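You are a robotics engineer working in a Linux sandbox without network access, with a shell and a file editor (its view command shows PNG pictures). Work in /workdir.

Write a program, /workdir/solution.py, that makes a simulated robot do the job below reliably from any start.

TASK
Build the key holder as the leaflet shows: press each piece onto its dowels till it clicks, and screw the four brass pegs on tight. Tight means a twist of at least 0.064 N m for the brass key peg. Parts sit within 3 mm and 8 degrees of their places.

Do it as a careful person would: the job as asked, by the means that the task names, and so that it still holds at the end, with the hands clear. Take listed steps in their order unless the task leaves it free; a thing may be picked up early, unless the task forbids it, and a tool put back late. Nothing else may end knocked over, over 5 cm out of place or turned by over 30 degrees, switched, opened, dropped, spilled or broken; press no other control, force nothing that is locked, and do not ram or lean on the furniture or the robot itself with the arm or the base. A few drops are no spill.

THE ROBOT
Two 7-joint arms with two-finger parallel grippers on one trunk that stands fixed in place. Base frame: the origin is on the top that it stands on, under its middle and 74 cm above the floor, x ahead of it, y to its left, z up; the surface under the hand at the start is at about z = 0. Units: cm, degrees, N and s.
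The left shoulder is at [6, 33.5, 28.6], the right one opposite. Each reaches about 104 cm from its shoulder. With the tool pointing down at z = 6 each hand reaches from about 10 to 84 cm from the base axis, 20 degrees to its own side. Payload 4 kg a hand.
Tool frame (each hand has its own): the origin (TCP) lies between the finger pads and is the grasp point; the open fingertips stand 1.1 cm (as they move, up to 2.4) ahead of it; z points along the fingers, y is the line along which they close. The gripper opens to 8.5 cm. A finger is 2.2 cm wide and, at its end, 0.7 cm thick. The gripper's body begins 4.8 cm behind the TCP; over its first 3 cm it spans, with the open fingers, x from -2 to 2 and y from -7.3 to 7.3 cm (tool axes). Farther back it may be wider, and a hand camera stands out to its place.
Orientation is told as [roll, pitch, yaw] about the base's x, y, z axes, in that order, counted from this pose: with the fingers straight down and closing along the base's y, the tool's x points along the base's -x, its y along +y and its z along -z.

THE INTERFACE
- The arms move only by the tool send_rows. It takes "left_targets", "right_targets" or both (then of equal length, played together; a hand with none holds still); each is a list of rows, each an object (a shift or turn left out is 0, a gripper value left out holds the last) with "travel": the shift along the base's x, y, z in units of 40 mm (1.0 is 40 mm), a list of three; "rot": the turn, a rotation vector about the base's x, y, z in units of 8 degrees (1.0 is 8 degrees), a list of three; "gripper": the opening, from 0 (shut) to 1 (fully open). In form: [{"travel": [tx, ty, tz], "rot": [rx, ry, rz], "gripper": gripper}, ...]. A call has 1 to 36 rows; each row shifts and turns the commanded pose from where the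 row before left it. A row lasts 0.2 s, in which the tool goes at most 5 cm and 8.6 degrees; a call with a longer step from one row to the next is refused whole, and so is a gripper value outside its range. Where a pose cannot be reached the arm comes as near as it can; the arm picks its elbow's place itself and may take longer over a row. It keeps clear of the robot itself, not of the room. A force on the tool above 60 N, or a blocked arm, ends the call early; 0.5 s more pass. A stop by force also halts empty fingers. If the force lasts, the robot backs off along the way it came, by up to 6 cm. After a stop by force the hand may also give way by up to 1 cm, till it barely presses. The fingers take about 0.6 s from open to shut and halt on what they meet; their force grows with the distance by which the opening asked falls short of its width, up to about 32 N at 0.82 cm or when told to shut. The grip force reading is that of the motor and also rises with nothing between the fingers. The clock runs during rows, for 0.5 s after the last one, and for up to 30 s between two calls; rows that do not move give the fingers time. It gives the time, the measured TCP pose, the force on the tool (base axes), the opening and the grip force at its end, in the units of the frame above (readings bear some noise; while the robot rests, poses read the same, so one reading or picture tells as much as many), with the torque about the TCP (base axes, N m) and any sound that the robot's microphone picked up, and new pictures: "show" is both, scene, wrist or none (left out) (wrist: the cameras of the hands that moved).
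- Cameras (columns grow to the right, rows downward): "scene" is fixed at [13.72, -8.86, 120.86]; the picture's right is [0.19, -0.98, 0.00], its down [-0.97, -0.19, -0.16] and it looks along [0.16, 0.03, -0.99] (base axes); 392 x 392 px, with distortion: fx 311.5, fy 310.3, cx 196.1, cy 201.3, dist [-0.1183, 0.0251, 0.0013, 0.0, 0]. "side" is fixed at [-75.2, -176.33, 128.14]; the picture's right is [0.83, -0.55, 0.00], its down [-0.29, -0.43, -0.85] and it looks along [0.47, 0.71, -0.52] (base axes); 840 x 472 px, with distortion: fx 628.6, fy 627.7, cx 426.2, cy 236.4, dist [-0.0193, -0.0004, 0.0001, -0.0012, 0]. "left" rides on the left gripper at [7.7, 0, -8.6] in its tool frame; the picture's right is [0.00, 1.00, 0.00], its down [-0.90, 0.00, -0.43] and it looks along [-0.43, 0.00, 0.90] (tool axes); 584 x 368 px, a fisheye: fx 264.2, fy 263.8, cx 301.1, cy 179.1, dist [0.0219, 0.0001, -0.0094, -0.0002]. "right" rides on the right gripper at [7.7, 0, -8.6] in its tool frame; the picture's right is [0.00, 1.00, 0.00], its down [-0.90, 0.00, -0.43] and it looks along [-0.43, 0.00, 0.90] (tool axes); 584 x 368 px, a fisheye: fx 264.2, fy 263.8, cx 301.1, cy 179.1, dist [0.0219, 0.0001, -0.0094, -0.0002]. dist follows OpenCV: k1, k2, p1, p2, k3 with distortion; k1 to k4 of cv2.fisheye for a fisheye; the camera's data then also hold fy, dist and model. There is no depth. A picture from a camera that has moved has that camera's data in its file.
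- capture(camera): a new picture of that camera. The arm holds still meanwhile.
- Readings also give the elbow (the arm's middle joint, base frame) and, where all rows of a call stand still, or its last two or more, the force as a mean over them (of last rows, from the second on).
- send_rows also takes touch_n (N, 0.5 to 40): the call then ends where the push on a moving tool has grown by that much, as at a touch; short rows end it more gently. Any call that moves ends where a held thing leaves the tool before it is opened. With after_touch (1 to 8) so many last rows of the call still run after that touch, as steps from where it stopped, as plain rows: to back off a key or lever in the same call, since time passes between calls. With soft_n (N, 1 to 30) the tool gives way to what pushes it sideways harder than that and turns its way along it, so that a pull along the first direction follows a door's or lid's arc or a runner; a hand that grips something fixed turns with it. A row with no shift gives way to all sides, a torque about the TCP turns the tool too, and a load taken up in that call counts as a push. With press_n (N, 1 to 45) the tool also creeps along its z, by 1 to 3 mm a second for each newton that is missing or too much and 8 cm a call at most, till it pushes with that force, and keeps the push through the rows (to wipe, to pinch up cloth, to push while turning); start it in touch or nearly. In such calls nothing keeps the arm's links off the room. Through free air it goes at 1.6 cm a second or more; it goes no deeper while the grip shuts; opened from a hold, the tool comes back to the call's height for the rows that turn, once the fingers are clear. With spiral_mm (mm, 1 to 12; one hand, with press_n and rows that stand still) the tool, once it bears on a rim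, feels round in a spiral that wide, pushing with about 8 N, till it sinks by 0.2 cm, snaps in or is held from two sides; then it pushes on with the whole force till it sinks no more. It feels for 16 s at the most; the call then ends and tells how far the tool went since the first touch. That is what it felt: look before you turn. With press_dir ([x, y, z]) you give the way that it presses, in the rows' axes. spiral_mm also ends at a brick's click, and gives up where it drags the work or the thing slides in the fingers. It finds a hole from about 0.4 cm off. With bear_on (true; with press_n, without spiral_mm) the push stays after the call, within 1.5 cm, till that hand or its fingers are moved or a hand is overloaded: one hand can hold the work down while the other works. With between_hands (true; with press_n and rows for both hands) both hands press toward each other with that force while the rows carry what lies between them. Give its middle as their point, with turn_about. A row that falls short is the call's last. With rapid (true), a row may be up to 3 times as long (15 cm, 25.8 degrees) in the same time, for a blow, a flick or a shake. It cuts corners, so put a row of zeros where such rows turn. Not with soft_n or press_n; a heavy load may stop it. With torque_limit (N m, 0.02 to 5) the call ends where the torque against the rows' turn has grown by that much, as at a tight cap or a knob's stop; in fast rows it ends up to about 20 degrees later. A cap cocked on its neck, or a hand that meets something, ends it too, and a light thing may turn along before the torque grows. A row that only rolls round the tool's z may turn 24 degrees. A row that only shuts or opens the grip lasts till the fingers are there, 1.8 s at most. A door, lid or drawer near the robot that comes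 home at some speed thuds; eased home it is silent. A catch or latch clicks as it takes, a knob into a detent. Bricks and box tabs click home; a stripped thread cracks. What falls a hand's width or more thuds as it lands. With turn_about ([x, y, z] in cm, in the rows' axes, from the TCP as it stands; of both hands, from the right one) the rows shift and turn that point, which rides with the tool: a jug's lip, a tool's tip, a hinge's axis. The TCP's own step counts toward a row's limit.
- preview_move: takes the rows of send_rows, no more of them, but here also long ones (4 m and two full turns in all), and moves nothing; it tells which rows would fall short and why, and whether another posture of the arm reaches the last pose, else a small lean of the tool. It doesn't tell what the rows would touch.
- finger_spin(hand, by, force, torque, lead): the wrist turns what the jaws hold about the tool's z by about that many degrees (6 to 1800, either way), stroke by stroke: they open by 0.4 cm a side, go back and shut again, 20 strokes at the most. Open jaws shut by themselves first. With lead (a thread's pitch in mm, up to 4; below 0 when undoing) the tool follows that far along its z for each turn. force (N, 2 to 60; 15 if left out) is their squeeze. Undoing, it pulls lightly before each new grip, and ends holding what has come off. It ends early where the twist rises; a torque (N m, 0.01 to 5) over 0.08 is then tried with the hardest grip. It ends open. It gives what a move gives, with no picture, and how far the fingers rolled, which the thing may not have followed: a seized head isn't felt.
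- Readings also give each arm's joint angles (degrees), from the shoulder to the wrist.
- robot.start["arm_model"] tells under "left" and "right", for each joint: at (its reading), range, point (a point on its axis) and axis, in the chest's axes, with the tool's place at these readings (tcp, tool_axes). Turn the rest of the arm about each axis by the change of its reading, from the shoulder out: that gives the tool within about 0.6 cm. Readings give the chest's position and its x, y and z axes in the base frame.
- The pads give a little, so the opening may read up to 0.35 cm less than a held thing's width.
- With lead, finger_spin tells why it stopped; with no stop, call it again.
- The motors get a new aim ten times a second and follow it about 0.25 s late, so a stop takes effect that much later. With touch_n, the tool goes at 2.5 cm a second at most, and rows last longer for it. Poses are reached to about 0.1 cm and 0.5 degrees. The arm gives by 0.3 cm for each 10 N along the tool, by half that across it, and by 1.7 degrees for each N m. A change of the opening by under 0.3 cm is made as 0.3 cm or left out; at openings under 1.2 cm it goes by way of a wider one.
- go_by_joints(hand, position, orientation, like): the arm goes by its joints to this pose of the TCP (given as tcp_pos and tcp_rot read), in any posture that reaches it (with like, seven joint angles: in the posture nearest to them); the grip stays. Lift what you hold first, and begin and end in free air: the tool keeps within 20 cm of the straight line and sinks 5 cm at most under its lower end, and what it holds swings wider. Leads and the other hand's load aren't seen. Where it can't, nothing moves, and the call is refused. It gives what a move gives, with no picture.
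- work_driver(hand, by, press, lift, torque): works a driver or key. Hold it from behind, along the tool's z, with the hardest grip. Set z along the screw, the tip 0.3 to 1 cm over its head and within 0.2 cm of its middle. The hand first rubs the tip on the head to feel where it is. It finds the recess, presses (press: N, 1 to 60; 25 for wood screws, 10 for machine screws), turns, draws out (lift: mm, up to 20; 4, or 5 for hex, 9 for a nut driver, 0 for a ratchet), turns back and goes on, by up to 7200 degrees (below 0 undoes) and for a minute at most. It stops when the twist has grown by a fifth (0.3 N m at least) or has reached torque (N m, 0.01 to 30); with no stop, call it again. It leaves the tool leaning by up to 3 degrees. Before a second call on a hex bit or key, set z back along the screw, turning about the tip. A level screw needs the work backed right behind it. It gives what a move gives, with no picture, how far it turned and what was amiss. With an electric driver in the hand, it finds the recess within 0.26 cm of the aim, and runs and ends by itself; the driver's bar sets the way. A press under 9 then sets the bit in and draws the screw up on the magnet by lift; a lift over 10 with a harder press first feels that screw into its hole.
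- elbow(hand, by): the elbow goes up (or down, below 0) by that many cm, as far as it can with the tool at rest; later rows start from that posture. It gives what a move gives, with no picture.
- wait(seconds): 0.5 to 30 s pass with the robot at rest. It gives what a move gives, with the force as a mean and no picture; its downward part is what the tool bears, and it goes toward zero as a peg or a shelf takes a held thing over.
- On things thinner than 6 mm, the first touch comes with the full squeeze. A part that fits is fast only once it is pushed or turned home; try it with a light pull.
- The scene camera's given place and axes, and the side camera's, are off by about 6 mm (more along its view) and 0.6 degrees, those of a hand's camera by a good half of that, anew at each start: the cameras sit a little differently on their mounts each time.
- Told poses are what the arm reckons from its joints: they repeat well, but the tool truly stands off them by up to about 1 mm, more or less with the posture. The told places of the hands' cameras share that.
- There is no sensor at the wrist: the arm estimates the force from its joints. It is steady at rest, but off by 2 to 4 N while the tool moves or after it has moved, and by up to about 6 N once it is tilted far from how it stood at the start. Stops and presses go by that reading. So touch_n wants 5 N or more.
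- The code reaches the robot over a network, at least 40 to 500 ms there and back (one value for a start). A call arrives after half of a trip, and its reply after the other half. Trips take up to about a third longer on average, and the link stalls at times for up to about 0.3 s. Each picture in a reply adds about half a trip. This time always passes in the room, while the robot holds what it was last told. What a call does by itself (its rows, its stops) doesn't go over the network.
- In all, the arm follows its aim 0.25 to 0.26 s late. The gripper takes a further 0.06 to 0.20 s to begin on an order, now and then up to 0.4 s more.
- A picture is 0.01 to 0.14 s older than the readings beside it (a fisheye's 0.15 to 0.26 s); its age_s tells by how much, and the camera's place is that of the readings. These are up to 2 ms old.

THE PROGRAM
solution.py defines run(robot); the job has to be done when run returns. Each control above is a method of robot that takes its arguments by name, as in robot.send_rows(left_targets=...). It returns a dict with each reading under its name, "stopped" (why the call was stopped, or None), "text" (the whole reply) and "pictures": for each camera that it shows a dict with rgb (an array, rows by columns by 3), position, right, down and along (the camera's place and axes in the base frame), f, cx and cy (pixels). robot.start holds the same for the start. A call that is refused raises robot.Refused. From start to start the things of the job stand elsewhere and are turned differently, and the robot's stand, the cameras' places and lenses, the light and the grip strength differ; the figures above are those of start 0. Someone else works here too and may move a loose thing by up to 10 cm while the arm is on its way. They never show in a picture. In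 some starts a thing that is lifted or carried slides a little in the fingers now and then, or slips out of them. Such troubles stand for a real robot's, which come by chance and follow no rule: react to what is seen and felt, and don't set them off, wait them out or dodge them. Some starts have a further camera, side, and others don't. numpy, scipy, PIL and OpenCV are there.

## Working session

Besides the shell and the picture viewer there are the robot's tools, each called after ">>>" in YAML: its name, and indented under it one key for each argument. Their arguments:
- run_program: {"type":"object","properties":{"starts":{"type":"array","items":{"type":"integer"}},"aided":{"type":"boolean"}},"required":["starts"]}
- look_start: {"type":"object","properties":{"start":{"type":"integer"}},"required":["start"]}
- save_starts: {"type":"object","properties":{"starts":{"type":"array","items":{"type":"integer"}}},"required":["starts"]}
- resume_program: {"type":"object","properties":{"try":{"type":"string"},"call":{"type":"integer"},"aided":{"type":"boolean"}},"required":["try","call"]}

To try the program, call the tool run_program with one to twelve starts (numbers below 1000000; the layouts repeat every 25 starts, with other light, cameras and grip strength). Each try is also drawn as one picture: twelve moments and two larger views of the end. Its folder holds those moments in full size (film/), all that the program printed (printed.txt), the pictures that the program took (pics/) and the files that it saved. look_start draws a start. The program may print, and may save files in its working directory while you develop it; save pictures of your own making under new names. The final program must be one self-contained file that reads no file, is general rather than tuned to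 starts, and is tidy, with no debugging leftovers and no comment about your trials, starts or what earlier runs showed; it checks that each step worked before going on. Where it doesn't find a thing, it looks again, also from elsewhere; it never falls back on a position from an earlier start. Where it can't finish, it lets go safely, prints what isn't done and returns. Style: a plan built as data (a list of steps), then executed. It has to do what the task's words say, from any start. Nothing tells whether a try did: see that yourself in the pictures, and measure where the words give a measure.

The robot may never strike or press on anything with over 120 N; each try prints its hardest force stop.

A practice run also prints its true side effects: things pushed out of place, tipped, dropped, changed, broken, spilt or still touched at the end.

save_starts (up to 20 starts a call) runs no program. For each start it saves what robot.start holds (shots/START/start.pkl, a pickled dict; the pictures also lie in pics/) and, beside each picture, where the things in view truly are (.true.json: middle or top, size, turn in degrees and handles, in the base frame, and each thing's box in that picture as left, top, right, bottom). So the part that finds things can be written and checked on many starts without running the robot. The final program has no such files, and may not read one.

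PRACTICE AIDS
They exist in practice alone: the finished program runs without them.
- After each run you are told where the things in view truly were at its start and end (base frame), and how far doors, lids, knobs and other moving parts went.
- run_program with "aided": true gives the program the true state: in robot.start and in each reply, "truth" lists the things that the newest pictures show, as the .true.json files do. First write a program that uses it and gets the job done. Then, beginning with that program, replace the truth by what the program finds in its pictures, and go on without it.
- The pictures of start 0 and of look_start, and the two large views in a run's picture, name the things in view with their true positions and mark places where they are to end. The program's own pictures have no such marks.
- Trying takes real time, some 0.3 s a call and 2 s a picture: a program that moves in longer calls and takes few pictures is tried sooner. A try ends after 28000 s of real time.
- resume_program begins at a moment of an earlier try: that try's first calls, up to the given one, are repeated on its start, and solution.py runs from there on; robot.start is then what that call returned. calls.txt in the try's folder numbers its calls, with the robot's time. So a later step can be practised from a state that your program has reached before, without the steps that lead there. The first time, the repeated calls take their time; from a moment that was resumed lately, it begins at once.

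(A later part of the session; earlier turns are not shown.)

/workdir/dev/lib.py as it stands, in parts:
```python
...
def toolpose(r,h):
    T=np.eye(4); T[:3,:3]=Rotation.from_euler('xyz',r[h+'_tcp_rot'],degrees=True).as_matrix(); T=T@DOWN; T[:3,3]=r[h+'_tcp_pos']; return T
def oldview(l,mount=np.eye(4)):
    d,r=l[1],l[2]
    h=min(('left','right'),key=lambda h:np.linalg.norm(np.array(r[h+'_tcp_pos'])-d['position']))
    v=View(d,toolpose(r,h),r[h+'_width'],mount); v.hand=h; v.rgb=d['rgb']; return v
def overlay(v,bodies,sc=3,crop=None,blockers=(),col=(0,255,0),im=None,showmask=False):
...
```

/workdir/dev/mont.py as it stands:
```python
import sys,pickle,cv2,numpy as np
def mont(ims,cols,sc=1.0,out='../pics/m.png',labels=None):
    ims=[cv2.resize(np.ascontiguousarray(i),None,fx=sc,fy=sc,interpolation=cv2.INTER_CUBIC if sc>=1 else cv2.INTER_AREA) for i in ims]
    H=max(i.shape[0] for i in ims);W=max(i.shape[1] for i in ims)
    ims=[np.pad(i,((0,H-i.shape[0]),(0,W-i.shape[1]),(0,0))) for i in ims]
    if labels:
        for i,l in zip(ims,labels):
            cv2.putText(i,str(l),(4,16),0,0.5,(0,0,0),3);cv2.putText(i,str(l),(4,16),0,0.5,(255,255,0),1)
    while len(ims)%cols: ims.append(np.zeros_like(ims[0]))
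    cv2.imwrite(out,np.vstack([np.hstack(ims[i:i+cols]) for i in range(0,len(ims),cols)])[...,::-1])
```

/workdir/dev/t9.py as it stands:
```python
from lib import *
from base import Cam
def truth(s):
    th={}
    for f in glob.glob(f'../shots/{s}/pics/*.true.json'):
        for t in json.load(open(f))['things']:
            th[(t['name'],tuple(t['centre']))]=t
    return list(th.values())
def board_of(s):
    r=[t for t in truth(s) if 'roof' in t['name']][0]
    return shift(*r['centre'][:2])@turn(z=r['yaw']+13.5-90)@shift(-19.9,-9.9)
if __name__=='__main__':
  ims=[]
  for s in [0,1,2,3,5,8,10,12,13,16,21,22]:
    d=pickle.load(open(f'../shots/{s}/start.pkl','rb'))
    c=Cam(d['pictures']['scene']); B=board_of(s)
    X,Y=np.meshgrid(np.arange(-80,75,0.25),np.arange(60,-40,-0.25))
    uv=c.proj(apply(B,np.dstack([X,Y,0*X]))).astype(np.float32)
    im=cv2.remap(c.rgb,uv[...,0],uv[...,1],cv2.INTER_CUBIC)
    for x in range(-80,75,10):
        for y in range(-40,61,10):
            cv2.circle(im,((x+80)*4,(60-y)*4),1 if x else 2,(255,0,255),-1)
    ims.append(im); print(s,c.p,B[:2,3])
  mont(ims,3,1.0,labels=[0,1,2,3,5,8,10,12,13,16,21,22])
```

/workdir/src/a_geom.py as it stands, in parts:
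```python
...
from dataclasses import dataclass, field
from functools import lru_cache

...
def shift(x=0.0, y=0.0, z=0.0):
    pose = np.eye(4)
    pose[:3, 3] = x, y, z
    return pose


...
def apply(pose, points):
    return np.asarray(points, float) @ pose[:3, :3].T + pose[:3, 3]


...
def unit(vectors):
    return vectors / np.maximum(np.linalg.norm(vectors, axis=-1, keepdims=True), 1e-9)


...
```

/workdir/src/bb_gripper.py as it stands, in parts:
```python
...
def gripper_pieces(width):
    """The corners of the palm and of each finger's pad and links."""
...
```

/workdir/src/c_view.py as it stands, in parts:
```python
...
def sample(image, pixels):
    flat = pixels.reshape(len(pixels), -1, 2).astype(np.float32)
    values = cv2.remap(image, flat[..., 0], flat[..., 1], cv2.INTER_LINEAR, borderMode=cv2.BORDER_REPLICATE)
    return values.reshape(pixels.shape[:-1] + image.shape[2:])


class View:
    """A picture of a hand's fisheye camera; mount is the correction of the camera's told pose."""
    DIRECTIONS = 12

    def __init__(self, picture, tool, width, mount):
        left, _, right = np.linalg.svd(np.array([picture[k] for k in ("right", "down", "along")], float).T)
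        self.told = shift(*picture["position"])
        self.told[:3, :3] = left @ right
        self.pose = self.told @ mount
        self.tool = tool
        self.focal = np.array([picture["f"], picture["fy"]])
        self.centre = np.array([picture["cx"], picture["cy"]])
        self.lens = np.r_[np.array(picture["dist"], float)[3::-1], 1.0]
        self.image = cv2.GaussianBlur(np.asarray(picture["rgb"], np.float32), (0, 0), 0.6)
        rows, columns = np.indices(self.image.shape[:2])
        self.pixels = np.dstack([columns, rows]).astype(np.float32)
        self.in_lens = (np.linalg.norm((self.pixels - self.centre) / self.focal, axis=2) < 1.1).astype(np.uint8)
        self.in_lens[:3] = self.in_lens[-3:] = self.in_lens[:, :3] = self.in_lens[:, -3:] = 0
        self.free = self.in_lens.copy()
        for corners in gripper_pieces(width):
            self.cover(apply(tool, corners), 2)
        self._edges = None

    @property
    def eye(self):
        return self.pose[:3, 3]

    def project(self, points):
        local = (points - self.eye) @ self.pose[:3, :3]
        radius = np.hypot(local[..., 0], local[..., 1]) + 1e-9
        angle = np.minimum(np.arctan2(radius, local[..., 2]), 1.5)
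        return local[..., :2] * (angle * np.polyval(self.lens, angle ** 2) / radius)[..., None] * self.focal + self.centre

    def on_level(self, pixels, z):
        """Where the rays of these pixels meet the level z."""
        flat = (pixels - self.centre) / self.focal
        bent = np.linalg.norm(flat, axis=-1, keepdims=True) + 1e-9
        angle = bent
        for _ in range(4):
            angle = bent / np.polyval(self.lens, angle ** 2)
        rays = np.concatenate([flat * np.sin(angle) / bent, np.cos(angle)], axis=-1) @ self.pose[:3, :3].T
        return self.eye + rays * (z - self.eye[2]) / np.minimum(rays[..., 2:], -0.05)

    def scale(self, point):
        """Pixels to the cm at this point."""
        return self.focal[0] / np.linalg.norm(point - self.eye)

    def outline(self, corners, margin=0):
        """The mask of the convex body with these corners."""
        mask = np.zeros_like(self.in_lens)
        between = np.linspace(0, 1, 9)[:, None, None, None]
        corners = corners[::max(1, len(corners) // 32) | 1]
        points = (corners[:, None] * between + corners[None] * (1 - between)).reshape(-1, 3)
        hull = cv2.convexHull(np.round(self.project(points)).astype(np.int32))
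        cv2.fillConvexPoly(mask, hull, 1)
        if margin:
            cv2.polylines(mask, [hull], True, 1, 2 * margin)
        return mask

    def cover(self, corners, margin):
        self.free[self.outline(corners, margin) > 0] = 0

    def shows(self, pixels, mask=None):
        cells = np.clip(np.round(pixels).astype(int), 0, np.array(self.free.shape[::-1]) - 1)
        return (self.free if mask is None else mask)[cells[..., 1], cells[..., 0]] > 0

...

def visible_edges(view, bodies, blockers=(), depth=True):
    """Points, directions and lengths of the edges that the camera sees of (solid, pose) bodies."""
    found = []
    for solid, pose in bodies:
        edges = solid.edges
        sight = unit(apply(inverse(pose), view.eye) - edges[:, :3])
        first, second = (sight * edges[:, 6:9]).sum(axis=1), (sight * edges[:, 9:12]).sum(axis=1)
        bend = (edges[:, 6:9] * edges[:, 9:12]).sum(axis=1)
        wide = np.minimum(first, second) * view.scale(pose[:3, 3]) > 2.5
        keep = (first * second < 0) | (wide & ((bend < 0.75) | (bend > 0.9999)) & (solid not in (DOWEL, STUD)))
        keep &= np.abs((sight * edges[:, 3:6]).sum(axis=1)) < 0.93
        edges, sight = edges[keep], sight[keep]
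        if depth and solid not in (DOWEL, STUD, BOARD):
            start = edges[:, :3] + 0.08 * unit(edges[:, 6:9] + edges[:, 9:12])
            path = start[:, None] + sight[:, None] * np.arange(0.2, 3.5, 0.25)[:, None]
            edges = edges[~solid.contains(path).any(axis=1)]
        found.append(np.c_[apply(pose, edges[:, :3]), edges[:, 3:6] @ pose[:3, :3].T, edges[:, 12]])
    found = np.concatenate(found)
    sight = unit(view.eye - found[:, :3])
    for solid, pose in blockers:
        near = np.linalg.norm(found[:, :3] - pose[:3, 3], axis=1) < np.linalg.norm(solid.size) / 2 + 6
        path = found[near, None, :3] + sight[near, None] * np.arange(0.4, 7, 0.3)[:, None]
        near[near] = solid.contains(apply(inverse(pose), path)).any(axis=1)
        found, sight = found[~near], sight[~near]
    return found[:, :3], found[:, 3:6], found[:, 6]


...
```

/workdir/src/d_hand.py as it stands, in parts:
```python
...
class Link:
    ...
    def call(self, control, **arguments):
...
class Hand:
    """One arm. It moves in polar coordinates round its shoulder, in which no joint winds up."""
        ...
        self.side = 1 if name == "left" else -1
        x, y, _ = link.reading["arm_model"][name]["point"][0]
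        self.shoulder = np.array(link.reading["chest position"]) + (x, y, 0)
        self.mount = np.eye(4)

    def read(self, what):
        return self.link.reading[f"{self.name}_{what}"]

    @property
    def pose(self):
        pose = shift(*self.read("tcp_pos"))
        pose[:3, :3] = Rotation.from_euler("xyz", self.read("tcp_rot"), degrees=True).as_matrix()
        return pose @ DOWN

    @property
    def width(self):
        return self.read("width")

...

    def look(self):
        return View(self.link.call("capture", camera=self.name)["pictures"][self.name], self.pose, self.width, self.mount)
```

```bash
cd /workdir; cat dev/e5.py dev/e7.py dev/base.py; cat dev/t17.py
```

```text
def go(h, goal, z=9, **kw):
    a = h.pose.copy(); a[2, 3] = max(a[2, 3], z); b = goal.copy(); b[2, 3] = max(b[2, 3], z)
    pa = h.present_polar(); pa[2] = a[2, 3]
    path = line(h.pose, a) + h.arc(pa, h.polar(b)) + line(b, goal)
    ok = h.can_follow(path)
    if not ok: print('PREVIEW', CALLS[-1][3]['text'][:300])
    r = h.follow(path, rest=2, **kw)
    if r['stopped']: print('STOP', r['stopped'])
    return ok
def lean_grip(C, yaw, lean, width, low=0.25):
    R = turn(z=yaw) @ DOWN @ turn(y=lean)
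    tip = fingertip(width); s, c = abs(math.sin(math.radians(lean))), math.cos(math.radians(lean))
    sg = 1 if lean >= 0 else -1; corner = np.array([-1.1 * sg, 0, tip])
    h = C[2] - low
    a = min(h * c / max(s, 1e-6), 2.2 / c - h * s / c); b = h * s / c
    mid = apply(R, corner) + UP * h + unit(apply(R, (sg, 0, 0)) * (1, 1, 0)) * (a - b) / 2
    return shift(*(C - mid)) @ R
def run(robot):
    link = Link(robot); R, L = Hand(link, 'right'), Hand(link, 'left'); R.mount, L.mount = MR0, ML0
    pegs = [t for t in robot.start['truth'] if 'peg' in t['name']]
    pegs = list({tuple(t['centre']): t for t in pegs}.values())
    go(L, L.from_polar(0, 32, 28, 170))
    try:
        for i, t in enumerate(pegs):
            P = shift(t['centre'][0], t['centre'][1], 0.95) @ turn(z=t['yaw']) @ turn(y=-88)
            C = apply(P, (0, 0, 1.05)); lp = [-25, -30, -20, -25][i]
            G = lean_grip(C, t['yaw'], lp, 2.0)
            print('peg', i, t['centre'], t['yaw'], 'polar', R.polar(G), 'cam z', apply(G, (7.7, 0, -8.6)))
            TAG[0] = 'pre'; go(R, shift(z=3) @ G, opening=4.5); R.look(); R.move(G, 1.0, rest=1); R.settle(G, 0.08, 0.6)
            R.grip(0); sh(R, 'grip'); TAG[0] = 'grip'; R.look()
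            held = inverse(R.pose) @ P
            spot = [(45, -31), (30, -35), (36, -36), (50, -40)][i]
            best = []
            for yaw in range(0, 360, 30):
                T = shift(*spot, 1.7) @ turn(z=yaw) @ inverse(held)
                p = R.polar(T); e = R.elbow_at(T)
                a = shift(z=6) @ R.pose; pa = R.present_polar(); pa[2] += 6
                ok = R.can_follow(line(R.pose, a) + R.arc(pa, R.polar(shift(z=5) @ T)) + [T])
                best.append((int(p[3]), e is not None, ok))
                if ok and e is not None and (len(best) == 1 or 'T0' not in locals() or T0 is None or abs(p[3] - [90, 180, 120, 60][i]) < abs(R.polar(T0)[3] - [90, 180, 120, 60][i])): T0 = T
            print(sorted(best))
            T, T0 = T0, None
            go(R, shift(z=1.0) @ T, z=9); sh(R, 'over'); TAG[0] = 'over'; R.look()
            R.move(shift(z=-0.3) @ T, 0.15, touch_n=5); sh(R, 'down %.2f' % T[2, 3])
            R.grip(4.0); R.move(shift(z=5) @ R.pose, 1.5, rest=2); TAG[0] = 'set'; R.look()
            S = shift(*spot, 1.7)
            G = shift(*spot, 1.9 + fingertip(2.0)) @ turn(z=-150) @ DOWN
            go(R, shift(z=2.5) @ G, z=9); TAG[0] = 'stand'; v = R.look()
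            d, s = best_shift(v, [(PEG.solid, S)], 20); f = refine(v, [(PEG.solid, np.eye(4))], shifted_in_picture(v, S, d), (.3, .3, .02, .1, .1, .1))
            print('stands', f.pose[:3, 3], f.support, [(x['centre'], x['tilt']) for x in LOG[-1][2]['truth'] if 'peg' in x['name'] and math.dist(x['centre'][:2], spot) < 4])
            G[:2, 3] = f.pose[:2, 3]
            R.move(G, 1.0, rest=1); R.settle(G); R.grip(0); sh(R, 'grip2'); TAG[0] = 'grip2'; R.look()
            held = inverse(R.pose) @ f.pose
            seat = B0 @ PLAN[5 - i].seat
            T = seat @ turn(z=-60) @ inverse(held)
            T = nudged(T, np.r_[0, 0, 0, rotvec(turn(z=heading(-T[:3, 0])) @ DOWN @ inverse(T))])
            go(R, shift(z=1.5) @ T, z=11); R.settle(shift(z=1.3) @ T); TAG[0] = 'hover'; v = R.look()
            bodies = [(BOARD, np.eye(4))] + [p for s in PLAN for p in s.pins]
            fb = refine(v, bodies, B0, (.15, .15, .1, .2, .2, .3), blockers=[(PEG.solid, R.pose @ held)])
            fp = refine(v, [(PEG.solid, np.eye(4))], R.pose @ held, (.15, .15, .03, .5, .5, .1))
            off = (fb.pose @ PLAN[5 - i].seat)[:3, 3] - fp.pose[:3, 3]
            print('hover', fb.support, fp.support, fp.seen, difference(fb.pose, B0), difference(fp.pose, R.pose @ held), 'off', off, 'polar', R.polar(T))
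            T = shift(*off) @ R.pose
            R.settle(shift(z=1.1) @ T); R.move(shift(z=-0.1) @ T, 0.08, touch_n=5); sh(R, 'touch seat z %.2f' % T[2, 3]); R.look()
            if i == 1:
                R.play([{}] * 6, press_n=8, spiral_mm=3); sh(R, 'spiral')
            for k in range(3):
                r = link.call('finger_spin', hand='right', by=[360, 1800, 1800, 1800][i] if k == 0 else 1800, force=20, torque=0.08, lead=1.0)
                sh(R, 'spin'); print({k: v for k, v in r.items() if not k.startswith(('left', 'right', 'chest', 'truth', 'text'))})
                TAG[0] = 'spin'; R.look(); print([(x['centre'], x['tilt'], x['yaw']) for x in LOG[-1][2]['truth'] if 'peg' in x['name'] and math.dist(x['centre'][:2], T[:2, 3]) < 3])
                if r['stopped']: break
            R.move(shift(z=6) @ R.pose, rest=2); TAG[0] = 'after'; R.look()
        TAG[0] = 'side'
        go(R, shift(40, -12, 22) @ turn(z=-180) @ DOWN); go(L, shift(40, 12, 30) @ turn(x=-65) @ turn(z=180) @ DOWN, opening=8.5); L.look()
        go(R, shift(40, -12, 22) @ turn(z=-90) @ DOWN); L.look()
    finally:
        save()


def go(h, goal, z=9, **kw):
    a = h.pose.copy(); a[2, 3] = max(a[2, 3], z); b = goal.copy(); b[2, 3] = max(b[2, 3], z)
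    pa = h.present_polar(); pa[2] = a[2, 3]
    path = line(h.pose, a) + h.arc(pa, h.polar(b)) + line(b, goal)
    ok = h.can_follow(path)
    if not ok: print('PREVIEW', CALLS[-1][3]['text'][:300])
    r = h.follow(path, rest=2, **kw)
    if r['stopped']: print('STOP', r['stopped'])
    return ok

def run(robot):
    link = Link(robot); R, L = Hand(link, 'right'), Hand(link, 'left'); R.mount, L.mount = MR0, ML0
    try:
        go(R, R.from_polar(0, 32, 28, 170))
        P0 = shift(56.2, 27.1, 0.7) @ turn(z=70); dark = []
        for s in (1, -1):
            P = P0 @ turn(x=90 * s); n = -P[:3, 2]
            eye = P[:3, 3] + n * 11 + UP * 14
            for yaw in (70, 250):
                T = shift(*eye) @ turn(z=yaw) @ DOWN @ shift(-7.7, 0, 8.6)
                if 60 < L.polar(T)[3] < 300: break
            go(L, T, opening=8.5); TAG[0] = 'sideview'; v = L.look()
            d, sc = best_shift(v, [(SHELF.solid, P)], 15); f = refine(v, [(SHELF.solid, np.eye(4))], shifted_in_picture(v, P, d), (.3, .3, .03, .1, .1, 3))
            lum = lambda pts: sample(v.image, v.project(apply(f.pose, pts))).mean()
            dark.append((lum([(x, 0, -1.3) for x in (-2.8, 2.8)]) / lum([(x, 0, -1.3) for x in (-3.6, -2, 2, 3.6)]), f.pose)); print(s, dark[-1][0], f.support, f.pose[:3, 3])
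        P = min(dark, key=lambda d: d[0])[1]
        if P[2, 1] < 0: P = P @ turn(z=180)
        for e in (1, -1):
            G = P @ shift(3.1 * e, -0.45 + fingertip(2.6), 0) @ turn(x=-90) @ turn(z=90 + 90 * e) @ DOWN
            print(e, L.polar(G), G[:3, 0] @ P[:3, 0])
            if 60 < L.polar(G)[3] < 300: break
        go(L, shift(z=3) @ G, opening=5); L.move(G, 1.0, rest=1); L.settle(G, 0.08, 0.6); L.grip(0); sh(L, 'gripA'); TAG[0] = 'gripA'; L.look()
        held = inverse(L.pose) @ P
        GB = shift(-2.3 * e, 0, -0.7 + fingertip(1.4)) @ turn(z=90 - 90 * e) @ DOWN
        opts = []
        for yaw in range(0, 360, 30):
            H = shift(36, 5, 13) @ turn(z=yaw) @ turn(x=45)
            A, B = H @ inverse(held), H @ GB
            okA = L.can_follow(line(L.pose, shift(z=10) @ L.pose) + L.arc(L.polar(shift(z=10) @ L.pose), L.polar(A))); okB = R.can_follow(R.arc(R.present_polar(), R.polar(B)))
            print(yaw, np.round(L.polar(A)[3:]), okA, L.elbow_at(A) is not None, np.round(R.polar(B)[3:]), okB, R.elbow_at(B) is not None)
            if okA and okB: opts.append((abs(wrap(yaw)), H))
        H = min(opts, key=lambda o: o[0])[1]
        go(L, H @ inverse(held), z=11); sh(L, 'present'); TAG[0] = 'present'; L.look()
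        H = L.pose @ held
        go(R, H @ GB @ shift(z=-5), opening=4.5, z=11); sh(R, 'B pre'); TAG[0] = 'Bpre'; v = R.look()
        for c in gripper_pieces(L.width): v.cover(apply(L.pose, c), 3)
        d, sc = best_shift(v, [(SHELF.solid, H)], 10); f = refine(v, [(SHELF.solid, np.eye(4))], shifted_in_picture(v, H, d), (.3, .3, .3, 2, 2, 2)); print(d, sc, f.support, f.seen, difference(f.pose, H))
        R.move(H @ GB, 1.0, rest=1, touch_n=8); R.settle(H @ GB); TAG[0] = 'Bin'; R.look(); R.grip(0); sh(R, 'gripB'); sh(L, 'A')
        L.grip(4.5); sh(R, 'B alone'); L.move(L.pose @ shift(z=-5), 1.5); TAG[0] = 'Balone'; R.look()
        go(L, L.from_polar(0, 32, 28, 170))
        S = shift(54, -47, 1.3) @ turn(z=0)
        if not 60 < R.polar(S @ GB)[3] < 300: S = S @ turn(z=180)
        go(R, shift(z=1) @ S @ GB, z=10); R.move(shift(z=-0.4) @ S @ GB, 0.15, touch_n=5); sh(R, 'down'); R.grip(3.5); R.move(shift(z=5) @ R.pose, 1.5, rest=2); TAG[0] = 'set'; R.look()
        TAG[0] = 'mast'
        for T in (shift(25, -14, 22) @ turn(z=180) @ DOWN, shift(22, -18, 14) @ turn(z=-200) @ DOWN @ turn(y=-25), shift(32, -5, 20) @ turn(z=-180) @ DOWN @ turn(y=-35), shift(32, -5, 35) @ turn(z=-180) @ DOWN @ turn(y=-50)):
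            go(R, T, opening=8.5); R.look()
        go(R, R.from_polar(0, 32, 28, 170))
        for T in (shift(20, 14, 16) @ turn(z=220) @ DOWN @ turn(y=-25),):
            go(L, T, opening=8.5); L.look()
        TAG[0] = 'leaflet'
        for T in (shift(52, 34, 24) @ turn(z=90) @ DOWN, shift(62, 34, 22) @ turn(z=90) @ DOWN @ turn(y=-20), shift(58, 40, 24) @ turn(z=20) @ DOWN):
            go(L, T); L.look()
        go(R, shift(60, -42, 24) @ turn(z=-90) @ DOWN); R.look()
    finally:
        save()
import math, time, pickle
import cv2
import numpy as np
from scipy.spatial.transform import Rotation as Rot

R0 = np.diag([-1.0, 1.0, -1.0])
CAM_AT = np.array([7.7, 0.0, -8.6])
def rz(a): return Rot.from_euler('z', a, degrees=True).as_matrix()
def rv(v): return Rot.from_rotvec(np.asarray(v, float), degrees=True).as_matrix()
def rpy(r, p, y): return Rot.from_euler('xyz', [r, p, y], degrees=True).as_matrix() @ R0
def down(yaw): return rz(yaw) @ R0

class Cam:
    def __init__(s, d):
        s.d = d
        s.rgb = d.get('rgb')
        s.p = np.array(d['position'], float)
        M = np.array([d['right'], d['down'], d['along']], float).T
        u, _, vt = np.linalg.svd(M); s.R = u @ vt
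        s.f = np.array([d['f'], d.get('fy', d['f'])]); s.c = np.array([d['cx'], d['cy']])
        s.k = np.array(d.get('dist', [0]*5), float); s.fish = d.get('model') == 'fisheye'
    def proj(s, P):
        q = (np.asarray(P, float) - s.p) @ s.R
        x, y, z = q[..., 0], q[..., 1], q[..., 2]
        if s.fish:
            r = np.hypot(x, y) + 1e-12; t = np.arctan2(r, z); t2 = t*t
            td = t*(1+t2*(s.k[0]+t2*(s.k[1]+t2*(s.k[2]+t2*s.k[3]))))
            u, v = x*td/r, y*td/r
        else:
            x, y = x/z, y/z; r2 = x*x+y*y
            g = 1+r2*(s.k[0]+r2*(s.k[1]+r2*s.k[4]))
            u = x*g+2*s.k[2]*x*y+s.k[3]*(r2+2*x*x); v = y*g+s.k[2]*(r2+2*y*y)+2*s.k[3]*x*y
        return np.stack([u, v], -1)*s.f+s.c
    def ray(s, uv):
        n = (np.asarray(uv, float)-s.c)/s.f
        if s.fish:
            td = np.linalg.norm(n, axis=-1)+1e-12; t = td.copy()
            for _ in range(8):
                t2 = t*t; t = td/(1+t2*(s.k[0]+t2*(s.k[1]+t2*(s.k[2]+t2*s.k[3]))))
            d = np.concatenate([n*(np.sin(t)/td)[..., None], np.cos(t)[..., None]], -1)
        else:
            K = np.eye(3); m = cv2.undistortPoints(n.reshape(-1, 1, 2), K, s.k).reshape(n.shape)
            d = np.concatenate([m, np.ones(m.shape[:-1]+(1,))], -1); d /= np.linalg.norm(d, axis=-1, keepdims=True)
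        return d @ s.R.T
    def at(s, uv, z):
        d = s.ray(uv); return s.p+d*((z-s.p[2])/d[..., 2])[..., None]

def tri(cams, uvs):
    A = np.zeros((3, 3)); b = np.zeros(3)
    for c, uv in zip(cams, uvs):
        d = c.ray(np.array(uv, float)); M = np.eye(3)-np.outer(d, d); A += M; b += M@c.p
    return np.linalg.solve(A, b)

def ortho(cam, x0, x1, y0, y1, z, ppc):
    xs = np.arange(x1, x0, -1/ppc); ys = np.arange(y1, y0, -1/ppc)
    X, Y = np.meshgrid(xs, ys, indexing='ij')
    uv = cam.proj(np.stack([X, Y, np.full_like(X, z)], -1)).astype(np.float32)
    return cv2.remap(cam.rgb, uv[..., 0], uv[..., 1], cv2.INTER_CUBIC)

class Bot:
    def __init__(s, robot):
        s.r = robot; s.last = robot.start; s.n = 0; s.log = []
    def pose(s, h):
        return np.array(s.last[h+'_tcp_pos'], float), rpy(*s.last[h+'_tcp_rot'])
    def take(s, rep):
        s.last = rep
        return rep
    def rows(s, p0, Ra, p1, Rb, step=4.0, turn=8.0, grip=None, n=None):
        d = np.asarray(p1, float)-p0; w = Rot.from_matrix(Rb@Ra.T).as_rotvec(degrees=True)
        n = n or max(1, math.ceil(np.linalg.norm(d)/step), math.ceil(np.linalg.norm(w)/turn))
        row = {'travel': list(map(float, d/n/4)), 'rot': list(map(float, w/n/8))}
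        if grip is not None: row['gripper'] = grip/8.5
        return [dict(row) for _ in range(n)]
    def send(s, h, rows, **kw):
        for i in range(0, len(rows), 36):
            rep = s.take(s.r.send_rows(**{h+'_targets': rows[i:i+36]}, **kw))
            if rep['stopped']: print('STOP', rep['stopped']); break
        return rep
    def go(s, h, p, R=None, step=4.0, turn=8.0, grip=None, still=0, **kw):
        p0, Ra = s.pose(h)
        return s.send(h, s.rows(p0, Ra, p, Ra if R is None else R, step, turn, grip)+[{} for _ in range(still)], **kw)
    def snap(s, h, tag=''):
        rep = s.r.capture(camera=h)
        d = rep['pictures'][h]
        s.log.append((tag, d, {k: v for k, v in {**s.last, **rep}.items() if k != 'pictures'}))
        return Cam(d)
    def save(s, name='log.pkl'):
        pickle.dump(s.log, open(name, 'wb'))
    def show(s, h, tag=''):
        l = s.last
        print(tag, 't=%.1f' % l['time'], h, l[h+'_tcp_pos'], l[h+'_tcp_rot'], 'F', l[h+'_force'], 'M', l[h+'_moment'], 'w', l[h+'_width'], l[h+'_gripper_force'], 'q', l[h+'_joint angles'], l.get('stopped'), {k: v for k, v in l.items() if 'sound' in k})
from lib import *
class FL: reading=pickle.load(open('../shots/0/start.pkl','rb'))
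H={h:Hand(FL,h) for h in ('left','right')}
rows=[];seen=set()
for run in sorted(glob.glob('../runs/*/')):
    if os.path.exists(run+'calls.pkl'): R=[c[3] for c in pickle.load(open(run+'calls.pkl','rb')) if 'left_tcp_pos' in c[3] and c[1]=='send_rows']
    elif os.path.exists(run+'log.pkl'): R=[l[2] for l in pickle.load(open(run+'log.pkl','rb'))]
    else: continue
    for r in R:
        for h,hand in H.items():
            T=toolpose(r,h); key=(h,*np.round(T[:3].ravel()*np.tile([3,3,3,.3],3)))
            if key in seen: continue
            seen.add(key)
            W=apply(T,(0,0,-31)); E=np.array(r[h+'_elbow']); S=hand.shoulder
            a=unit(W-S); e=E-S; e=unit(e-a*(e@a)); u=unit(UP-a*a[2]); s=np.cross(u,a)*hand.side
            p=hand.polar(T); ex=180-r[h+'_joint angles'][6]; p[3]=ex+wrap(p[3]-ex)
            rows.append([math.degrees(math.atan2(e@s,e@u)),p[3],p[4]*hand.side,p[5],p[1],p[2],p[0]*hand.side,-(T[:3,2]@s)*57.3,np.linalg.norm(W-S)])
A=np.array(rows); y=A[:,0]
for name,X in [('a',np.c_[np.ones(len(A)),180-A[:,1]]),('b',np.c_[np.ones(len(A)),180-A[:,1],A[:,7]]),('c',np.c_[np.ones(len(A)),180-A[:,1],A[:,2:4],A[:,6]])]:
    w=np.linalg.lstsq(X,y,rcond=None)[0]; e=y-X@w; print(name,w,e.std(),np.abs(e).max(),len(e))
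X=np.c_[np.ones(len(A)),180-A[:,1],A[:,7]]; w=np.linalg.lstsq(X,y,rcond=None)[0]; e=y-X@w
for i in np.argsort(-abs(e))[:12]: print(A[i].round(),e[i].round())
```

View /workdir/start0/pics/000_scene.png

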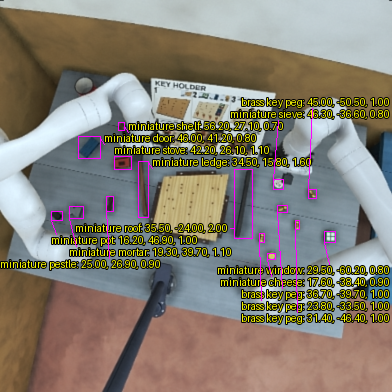

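View /workdir/start0/pics/000_side.png

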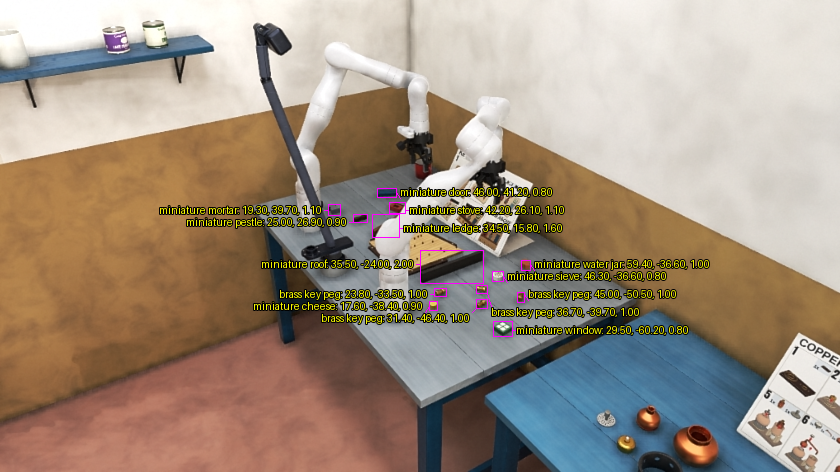

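View /workdir/start0/pics/000_left.png

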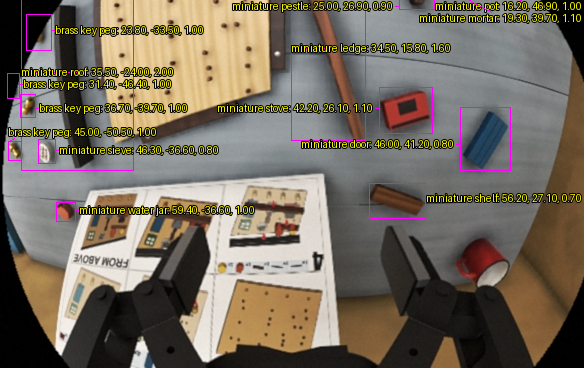

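```bash
cd /workdir/dev; cat > t18.py <<'EOF'
from t9 import *
d=pickle.load(open('../shots/0/start.pkl','rb'))
print({k:v for k,v in d['arm_model']['left'].items()})
for s in range(25):
    d=pickle.load(open(f'../shots/{s}/start.pkl','rb'))
    class FL: reading=d
    H={h:Hand(FL,h) for h in ('left','right')}
    out=[]
    for t in truth(s):
        c=np.array(t['centre'][:2]); r=[np.linalg.norm(c-H[h].shoulder[:2]) for h in H]
        ok=[25.5<x<72 for x in r]
        if not any(ok) or min(r)<16: out.append('%s(%.0f,%.0f) r=%.0f/%.0f%s'%(t['name'].split()[-1],*c,*r,'' if any(ok) else '!'))
    print(s,len(truth(s)),H['left'].shoulder,board_of(s)[:2,3].round(),out)
EOF
python t18.py
```

```text
{'at': [1.66, 25.25, -40.01, 89.74, 16.84, 71.19, 135.59], 'range': [[-175.0, 175.0], [-126.0, 126.0], [-175.0, 175.0], [2.0, 145.0], [-175.0, 175.0], [-117.0, 117.0], [-175.0, 175.0]], 'point': [[6.0, 33.0, -12.83], [6.02, 33.54, 0.0], [15.0, 33.91, 19.03], [23.59, 33.18, 38.23], [37.29, 18.88, 31.69], [44.44, 11.85, 28.27], [44.42, 11.84, 11.52]], 'axis': [[0.0, 0.0, -1.0], [0.029, 0.9996, 0.0], [0.4264, -0.0124, 0.9045], [0.6035, 0.7487, -0.2743], [0.6757, -0.6628, -0.3225], [0.7002, 0.7139, 0.0], [-0.0001, 0.0001, -1.0]], 'slides': [False, False, False, False, False, False, False], 'tcp': [44.42, 11.84, -2.68], 'tool_axes': [[-1.0, 0.0006, 0.0001], [0.0006, 1.0, 0.0001], [-0.0001, 0.0001, -1.0]]}
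0 16 [ 6.   33.   28.58] [26. -4.] ['pot(16,47) r=17/81!', 'mortar(19,40) r=15/74!', 'cheese(18,-38) r=72/13!']
1 16 [ 6.01 32.99 28.57] [26.  1.] ['stove(23,38) r=18/73!', 'pot(15,38) r=11/72!', 'window(26,-43) r=79/22!']
2 16 [ 6.   33.   28.58] [26.  1.] ['shelf(22,39) r=17/73!', 'jar(26,-38) r=74/21!', 'peg(15,-34) r=68/9']
3 16 [ 6.   33.   28.57] [26.  6.] ['shelf(19,32) r=13/66', 'stove(17,53) r=23/87!', 'pot(29,37) r=23/73!', 'door(18,43) r=16/77!', 'cheese(11,-25) r=58/9', 'sieve(14,-33) r=67/8']
4 16 [ 6.   33.01 28.56] [26.  6.] ['shelf(22,36) r=16/70', 'stove(21,49) r=22/83!', 'jar(20,-26) r=61/16', 'peg(22,-47) r=82/21!']
5 16 [ 6.01 33.   28.58] [26. 21.] ['shelf(13,53) r=21/87!']
6 16 [ 6.   32.99 28.59] [25.  6.] ['mortar(24,47) r=23/82!', 'jar(28,-40) r=77/23!', 'cheese(21,-46) r=81/20!', 'peg(15,-26) r=60/11']
7 16 [ 5.99 33.01 28.58] [25. 21.] ['ledge(28,42) r=24/78!', 'shelf(17,49) r=19/83!']
8 16 [ 5.99 33.02 28.57] [25. -9.] ['pot(19,33) r=13/68', 'peg(13,-48) r=81/17!', 'peg(22,-44) r=79/20!', 'peg(14,-54) r=88/23!']
9 16 [ 6.   33.01 28.58] [25.  1.] ['stove(16,25) r=13/59', 'pot(19,38) r=14/72!', 'window(18,-34) r=67/12', 'sieve(16,-53) r=86/22!', 'peg(27,-43) r=79/24!']
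10 16 [ 6.   33.02 28.57] [33. 25.] []
11 16 [ 6.01 33.02 28.57] [26.  1.] ['mortar(16,30) r=10/64', 'jar(17,-26) r=60/12', 'sieve(16,-45) r=79/16!']
12 16 [ 6.02 33.   28.58] [26.  1.] ['stove(20,40) r=16/74!', 'pot(30,38) r=25/75!', 'window(21,-40) r=75/17!', 'cheese(21,-51) r=85/23!', 'peg(13,-23) r=56/12', 'peg(28,-38) r=75/23!', 'peg(18,-24) r=58/15']
13 16 [ 5.98 33.02 28.58] [21.  6.] ['shelf(19,35) r=13/69', 'peg(13,-22) r=55/13', 'peg(19,-32) r=67/13']
14 16 [ 6.   33.   28.59] [26.  1.] ['shelf(19,36) r=13/70', 'pot(25,47) r=24/82!', 'pestle(12,18) r=16/52', 'jar(25,-41) r=77/21!']
15 16 [ 6.01 33.01 28.59] [26.  1.] ['shelf(19,36) r=14/71', 'window(16,-50) r=83/19!', 'cheese(19,-25) r=59/15', 'peg(17,-37) r=71/12', 'peg(31,-38) r=75/25!']
16 16 [ 6.02 32.99 28.57] [26. -4.] ['mortar(27,45) r=24/81!', 'pestle(26,36) r=20/72!', 'cheese(27,-39) r=75/22!', 'peg(16,-53) r=86/22!', 'peg(22,-42) r=76/18!']
17 16 [ 5.99 32.99 28.59] [26.  1.] ['pot(21,30) r=15/65', 'mortar(21,50) r=22/84!', 'cheese(24,-46) r=81/22!', 'sieve(13,-46) r=80/15!', 'peg(13,-22) r=56/13']
18 16 [ 5.99 32.98 28.6 ] [25.  1.] ['jar(19,-30) r=65/14', 'peg(27,-46) r=82/25!']
19 16 [ 6.  33.  28.6] [26.  1.] ['cheese(19,-34) r=68/13', 'peg(30,-37) r=74/25!']
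20 16 [ 6.   33.   28.58] [26.  6.] ['pot(25,40) r=21/76!', 'sieve(24,-46) r=81/22!']
21 16 [ 5.99 33.   28.57] [26. -9.] ['peg(13,-40) r=73/10!']
22 16 [ 6.01 33.   28.57] [16. -4.] ['door(7,42) r=9/75!', 'peg(26,-43) r=79/22!', 'peg(15,-53) r=86/22!', 'peg(20,-42) r=77/17!', 'peg(24,-38) r=73/19!']
23 16 [ 5.99 32.99 28.6 ] [25.  1.] ['stove(21,48) r=21/82!', 'mortar(21,36) r=15/70', 'cheese(21,-37) r=72/15']
24 16 [ 5.98 33.01 28.6 ] [26.  1.] ['stove(21,44) r=18/78!', 'pot(20,31) r=14/66', 'cheese(28,-44) r=80/25!']
```

```bash
cd /workdir/dev; cat > t19.py <<'EOF'
from t9 import *
ims=[]
for s in [2,8,13,22]:
    d=pickle.load(open(f'../shots/{s}/start.pkl','rb'))
    for c in ('scene','left','right'): ims.append(d['pictures'][c]['rgb'])
print({k:v for k,v in d['pictures']['scene'].items() if k!='rgb'})
mont(ims,3,1.0)
EOF
python t19.py
```

```text
{'position': array([ 37.26, -24.47, 152.14]), 'right': array([0.764, 0.645, 0.   ]), 'down': array([ 0.638, -0.756, -0.146]), 'along': array([-0.094,  0.111, -0.989]), 'f': 454.6, 'cx': 196.1, 'cy': 201.3, 'fy': 452.8, 'dist': array([-0.118,  0.025,  0.001,  0.   ,  0.   ]), 'model': 'radial', 'age_s': 0.073}
```

View /workdir/pics/m.png

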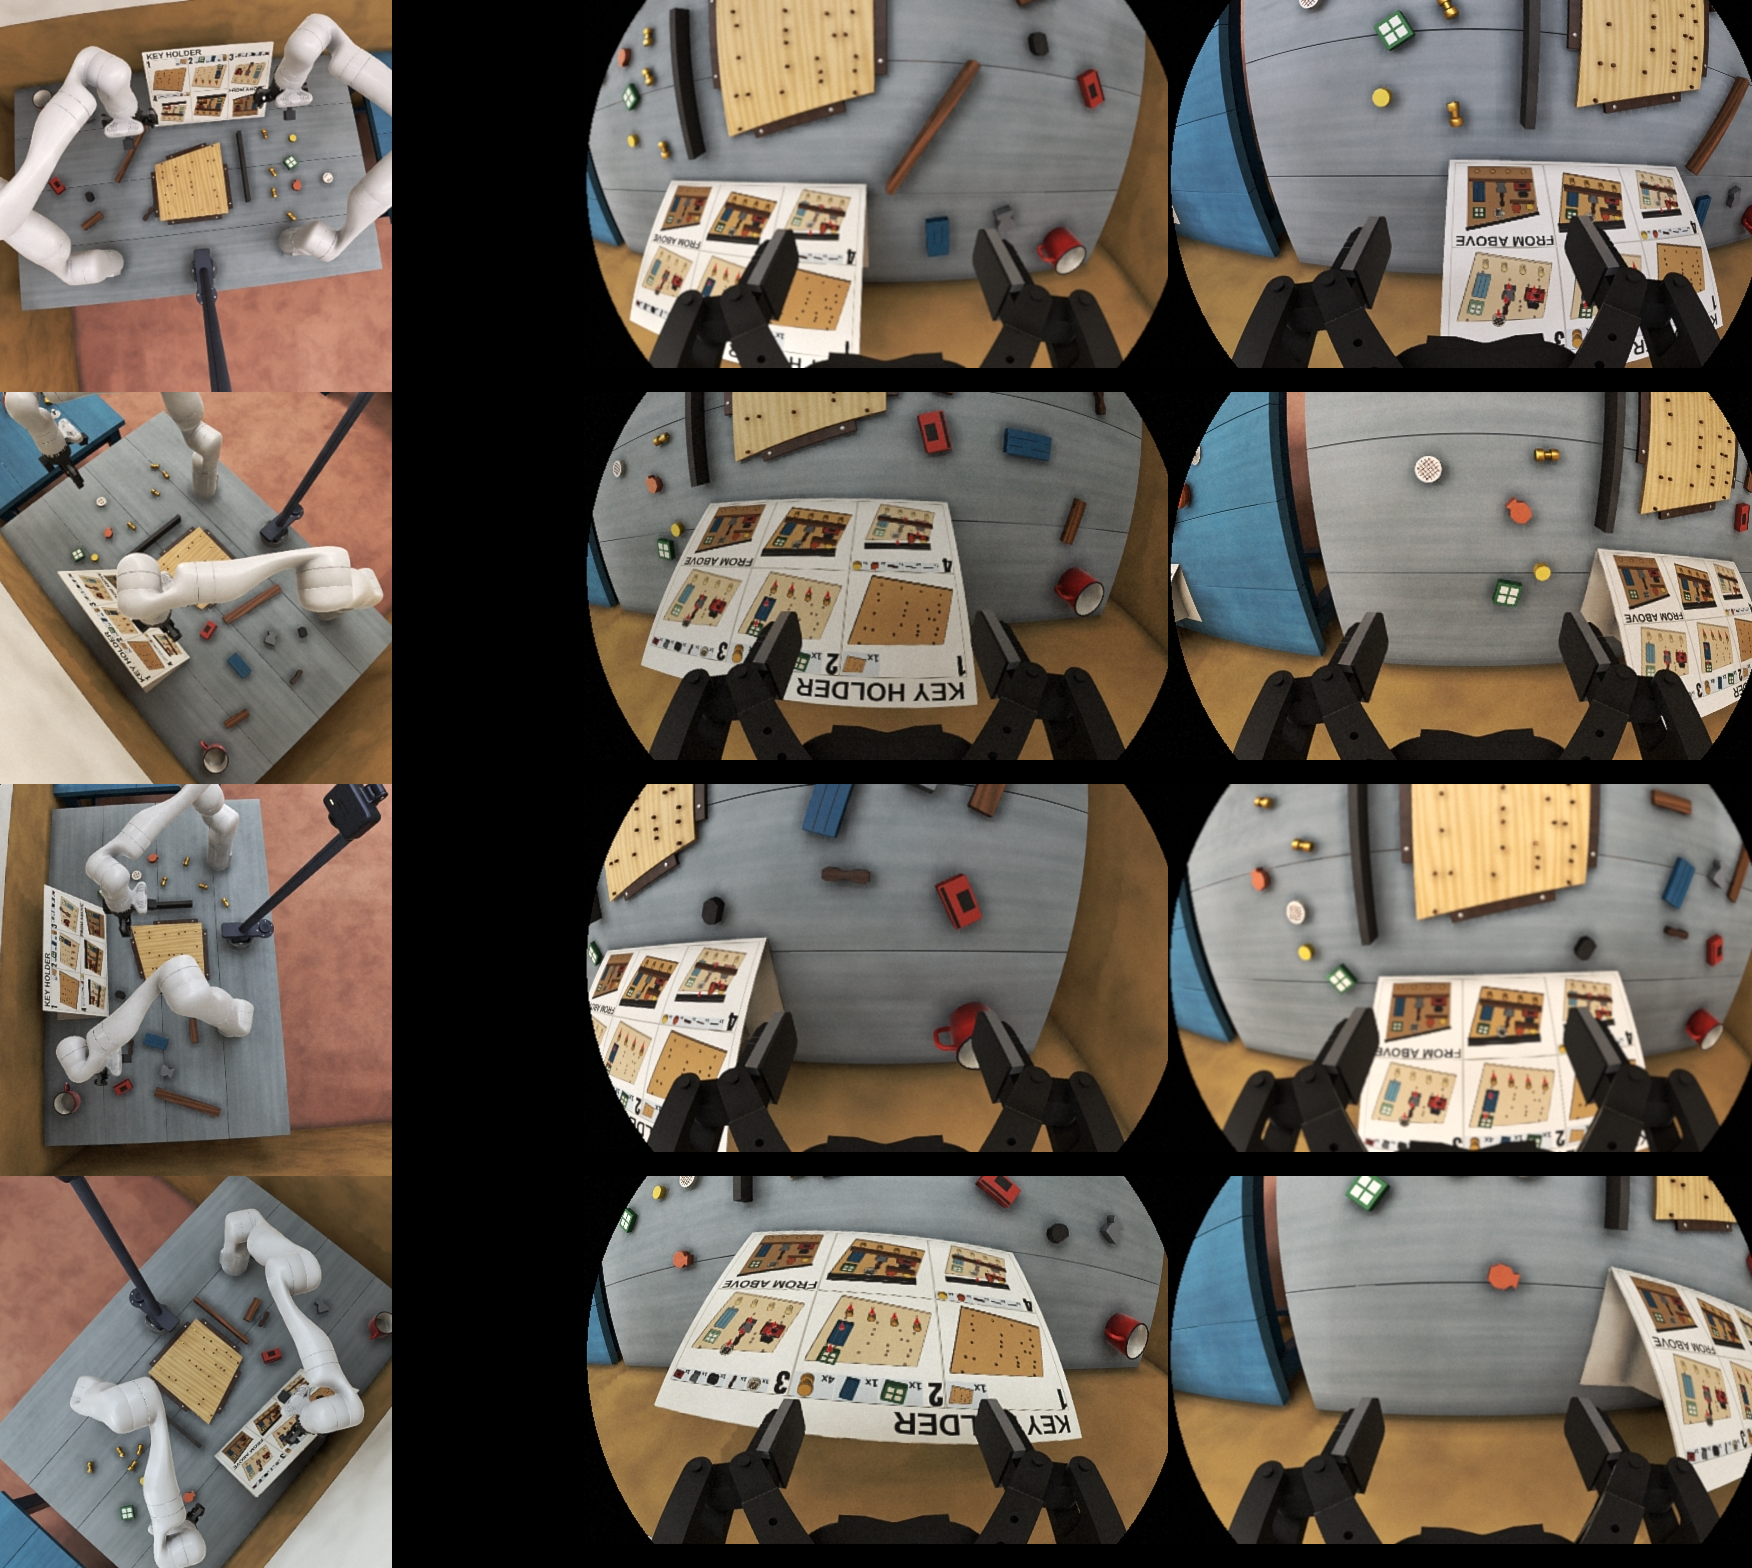

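```bash
cd /workdir; python - <<'EOF'
import re
s=open('src/c_view.py').read()
a=s.index('class View:'); b=s.index('    def scale(self, point):')
new='''class View:
    """A camera's picture; mount is the correction of the camera's told pose."""
    DIRECTIONS = 12
    ANGLES = np.linspace(0, 1.5, 600)

    def __init__(self, picture, mount=np.eye(4)):
        left, _, right = np.linalg.svd(np.array([picture[k] for k in ("right", "down", "along")], float).T)
        self.told = shift(*picture["position"])
        self.told[:3, :3] = left @ right
        self.pose = self.told @ mount
        self.focal = np.array([picture["f"], picture["fy"]])
        self.centre = np.array([picture["cx"], picture["cy"]])
        lens = np.array(picture["dist"], float)
        radii, lens = (self.ANGLES, lens[:4]) if picture["model"] == "fisheye" else (np.tan(self.ANGLES), lens[[0, 1, 4]])
        self.radii = np.maximum.accumulate(radii * np.polyval([*lens[::-1], 1.0], radii ** 2))
        self.image = cv2.GaussianBlur(np.asarray(picture["rgb"], np.float32), (0, 0), 0.6)
        self.pixels = np.dstack(np.indices(self.image.shape[:2])[::-1]).astype(np.float32)
        self.free = (np.linalg.norm((self.pixels - self.centre) / self.focal, axis=2) < 1.1).astype(np.uint8)
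        self.free[:3] = self.free[-3:] = self.free[:, :3] = self.free[:, -3:] = 0

    @property
    def eye(self):
        return self.pose[:3, 3]

    def project(self, points):
        local = (points - self.eye) @ self.pose[:3, :3]
        aside = np.hypot(local[..., 0], local[..., 1]) + 1e-9
        radius = np.interp(np.arctan2(aside, local[..., 2]), self.ANGLES, self.radii)
        return local[..., :2] * (radius / aside)[..., None] * self.focal + self.centre

    def on_level(self, pixels, z):
        """Where the rays of these pixels meet the level z."""
        flat = (pixels - self.centre) / self.focal
        angle = np.interp(np.linalg.norm(flat, axis=-1, keepdims=True), self.radii, self.ANGLES)
        rays = np.concatenate([unit(flat) * np.sin(angle), np.cos(angle)], axis=-1) @ self.pose[:3, :3].T
        return self.eye + rays * (z - self.eye[2]) / np.minimum(rays[..., 2:], -0.05)

'''
s=s[:a]+new+s[b:]
s=s.replace("np.zeros_like(self.in_lens)","np.zeros_like(self.free)")
a=s.index('    @property\n    def edges(self):'); b=s.index('def visible_edges')
s=s[:a]+'''    @cached_property
    def edges(self):
        """For each direction, how clearly an edge with that normal runs through each pixel."""
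        logs = np.log(self.image + 25)
        gx, gy = (cv2.Sobel(logs, cv2.CV_32F, *d, scale=1 / 8) for d in ((1, 0), (0, 1)))
        xx, xy, yy = (cv2.GaussianBlur((a * b).mean(axis=2), (0, 0), 0.8) for a, b in ((gx, gx), (gx, gy), (gy, gy)))
        strength = np.sqrt(np.hypot(xx - yy, 2 * xy))
        strength = strength / (strength + 0.035)
        normal = 0.5 * np.arctan2(2 * xy, xx - yy)
        return np.array([strength * np.cos(normal - k * math.pi / self.DIRECTIONS) ** 8
                         for k in range(self.DIRECTIONS)], np.float32)

    @cached_property
    def tints(self):
        """Each pixel's lightness, redness and yellowness, as logarithms against the grey table top."""
        red, green, blue = np.moveaxis(np.log(self.image + 10), 2, 0)
        tints = np.dstack([(red + green + blue) / 3, red - green, green - blue])
        tone = np.array([math.log(135), 0, 0], np.float32)
        for width in ((0.7, 0.2, 0.2), (0.35, 0.07, 0.07), (0.3, 0.05, 0.05)):
            grey = (np.abs(tints - tone) < width).all(axis=2) & (self.free > 0)
            if grey.sum() > 500:
                tone = np.median(tints[grey], axis=0)
        return tints - tone


'''+s[b:]
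open('src/c_view.py','w').write(s)
s=open('src/a_geom.py').read()
s=s.replace('from functools import lru_cache','from functools import cached_property, lru_cache')
open('src/a_geom.py','w').write(s)
s=open('src/d_hand.py').read()
a=s.index('    def look(self):')
s=s[:a]+'''    def look(self):
        view = View(self.link.call("capture", camera=self.name)["pictures"][self.name], self.mount)
        for corners in gripper_pieces(self.width):
            view.cover(apply(self.pose, corners), 2)
        return view
'''
open('src/d_hand.py','w').write(s)
s=open('dev/lib.py').read()
s=s.replace("    v=View(d,toolpose(r,h),r[h+'_width'],mount); v.hand=h; v.rgb=d['rgb']; return v",
"""    v=View(d,mount); v.hand=h; v.rgb=d['rgb']; v.tool=toolpose(r,h); v.width=r[h+'_width']
    for c in gripper_pieces(v.width): v.cover(apply(v.tool,c),2)
    return v""")
open('dev/lib.py','w').write(s)
EOF
cd dev; cat > t20.py <<'EOF'
from t9 import *
def startviews(s):
    d=pickle.load(open(f'../shots/{s}/start.pkl','rb'))
    return d,[View(d['pictures']['scene'])]+[oldview((0,d['pictures'][h],d)) for h in ('left','right')]
if __name__=='__main__':
  R={}
  for s in range(25):
    d,V=startviews(s); B=board_of(s)
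    for i,v in enumerate(V):
        def at(name,pts):
            uv=v.project(np.array(pts,float)); ok=v.shows(uv)
            if ok.sum()>3: R.setdefault((name,i>0),[]).append(np.median(sample(v.tints,uv[ok]),axis=0))
        at('board',apply(B,[(x,y,1.2) for x in range(-10,11,2) for y in range(-5,14,2)]))
        at('table',apply(B,[(x,y,0) for x in [*range(-60,-25,4),*range(25,60,4)] for y in range(-20,40,4)]))
        at('wall',apply(B,[(x,58,0) for x in [*range(-60,-35,3),*range(35,60,3)]]+[(-73,y,0) for y in range(-20,40,3)]))
        at('floor',apply(B,[(x,-40,0) for x in range(-60,60,3)]))
  for k,a in R.items(): a=np.array(a); print(k,len(a),np.median(a,0),np.percentile(a,5,axis=0),np.percentile(a,95,axis=0))
EOF
python t20.py
```

```text
('board', False) 25 [0.181 0.21  0.404] [0.033 0.067 0.049] [0.353 0.233 0.428]
('table', False) 25 [-0.042  0.011  0.011] [-0.16  -0.005 -0.001] [0.016 0.018 0.016]
('wall', False) 25 [-0.307  0.258  0.413] [-0.809  0.05   0.027] [0.307 0.299 0.462]
('floor', False) 25 [-0.104  0.399  0.175] [-0.254  0.224  0.109] [0.112 0.412 0.185]
('board', True) 49 [0.203 0.178 0.343] [0.063 0.156 0.292] [0.37  0.205 0.41 ]
('table', True) 50 [-0.009  0.004  0.005] [-0.076 -0.     0.001] [0.041 0.01  0.01 ]
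('wall', True) 50 [-0.418  0.286  0.441] [-0.581  0.261  0.404] [-0.173  0.304  0.466]
('floor', True) 1 [-0.322  0.367  0.453] [-0.322  0.367  0.453] [-0.322  0.367  0.453]
```

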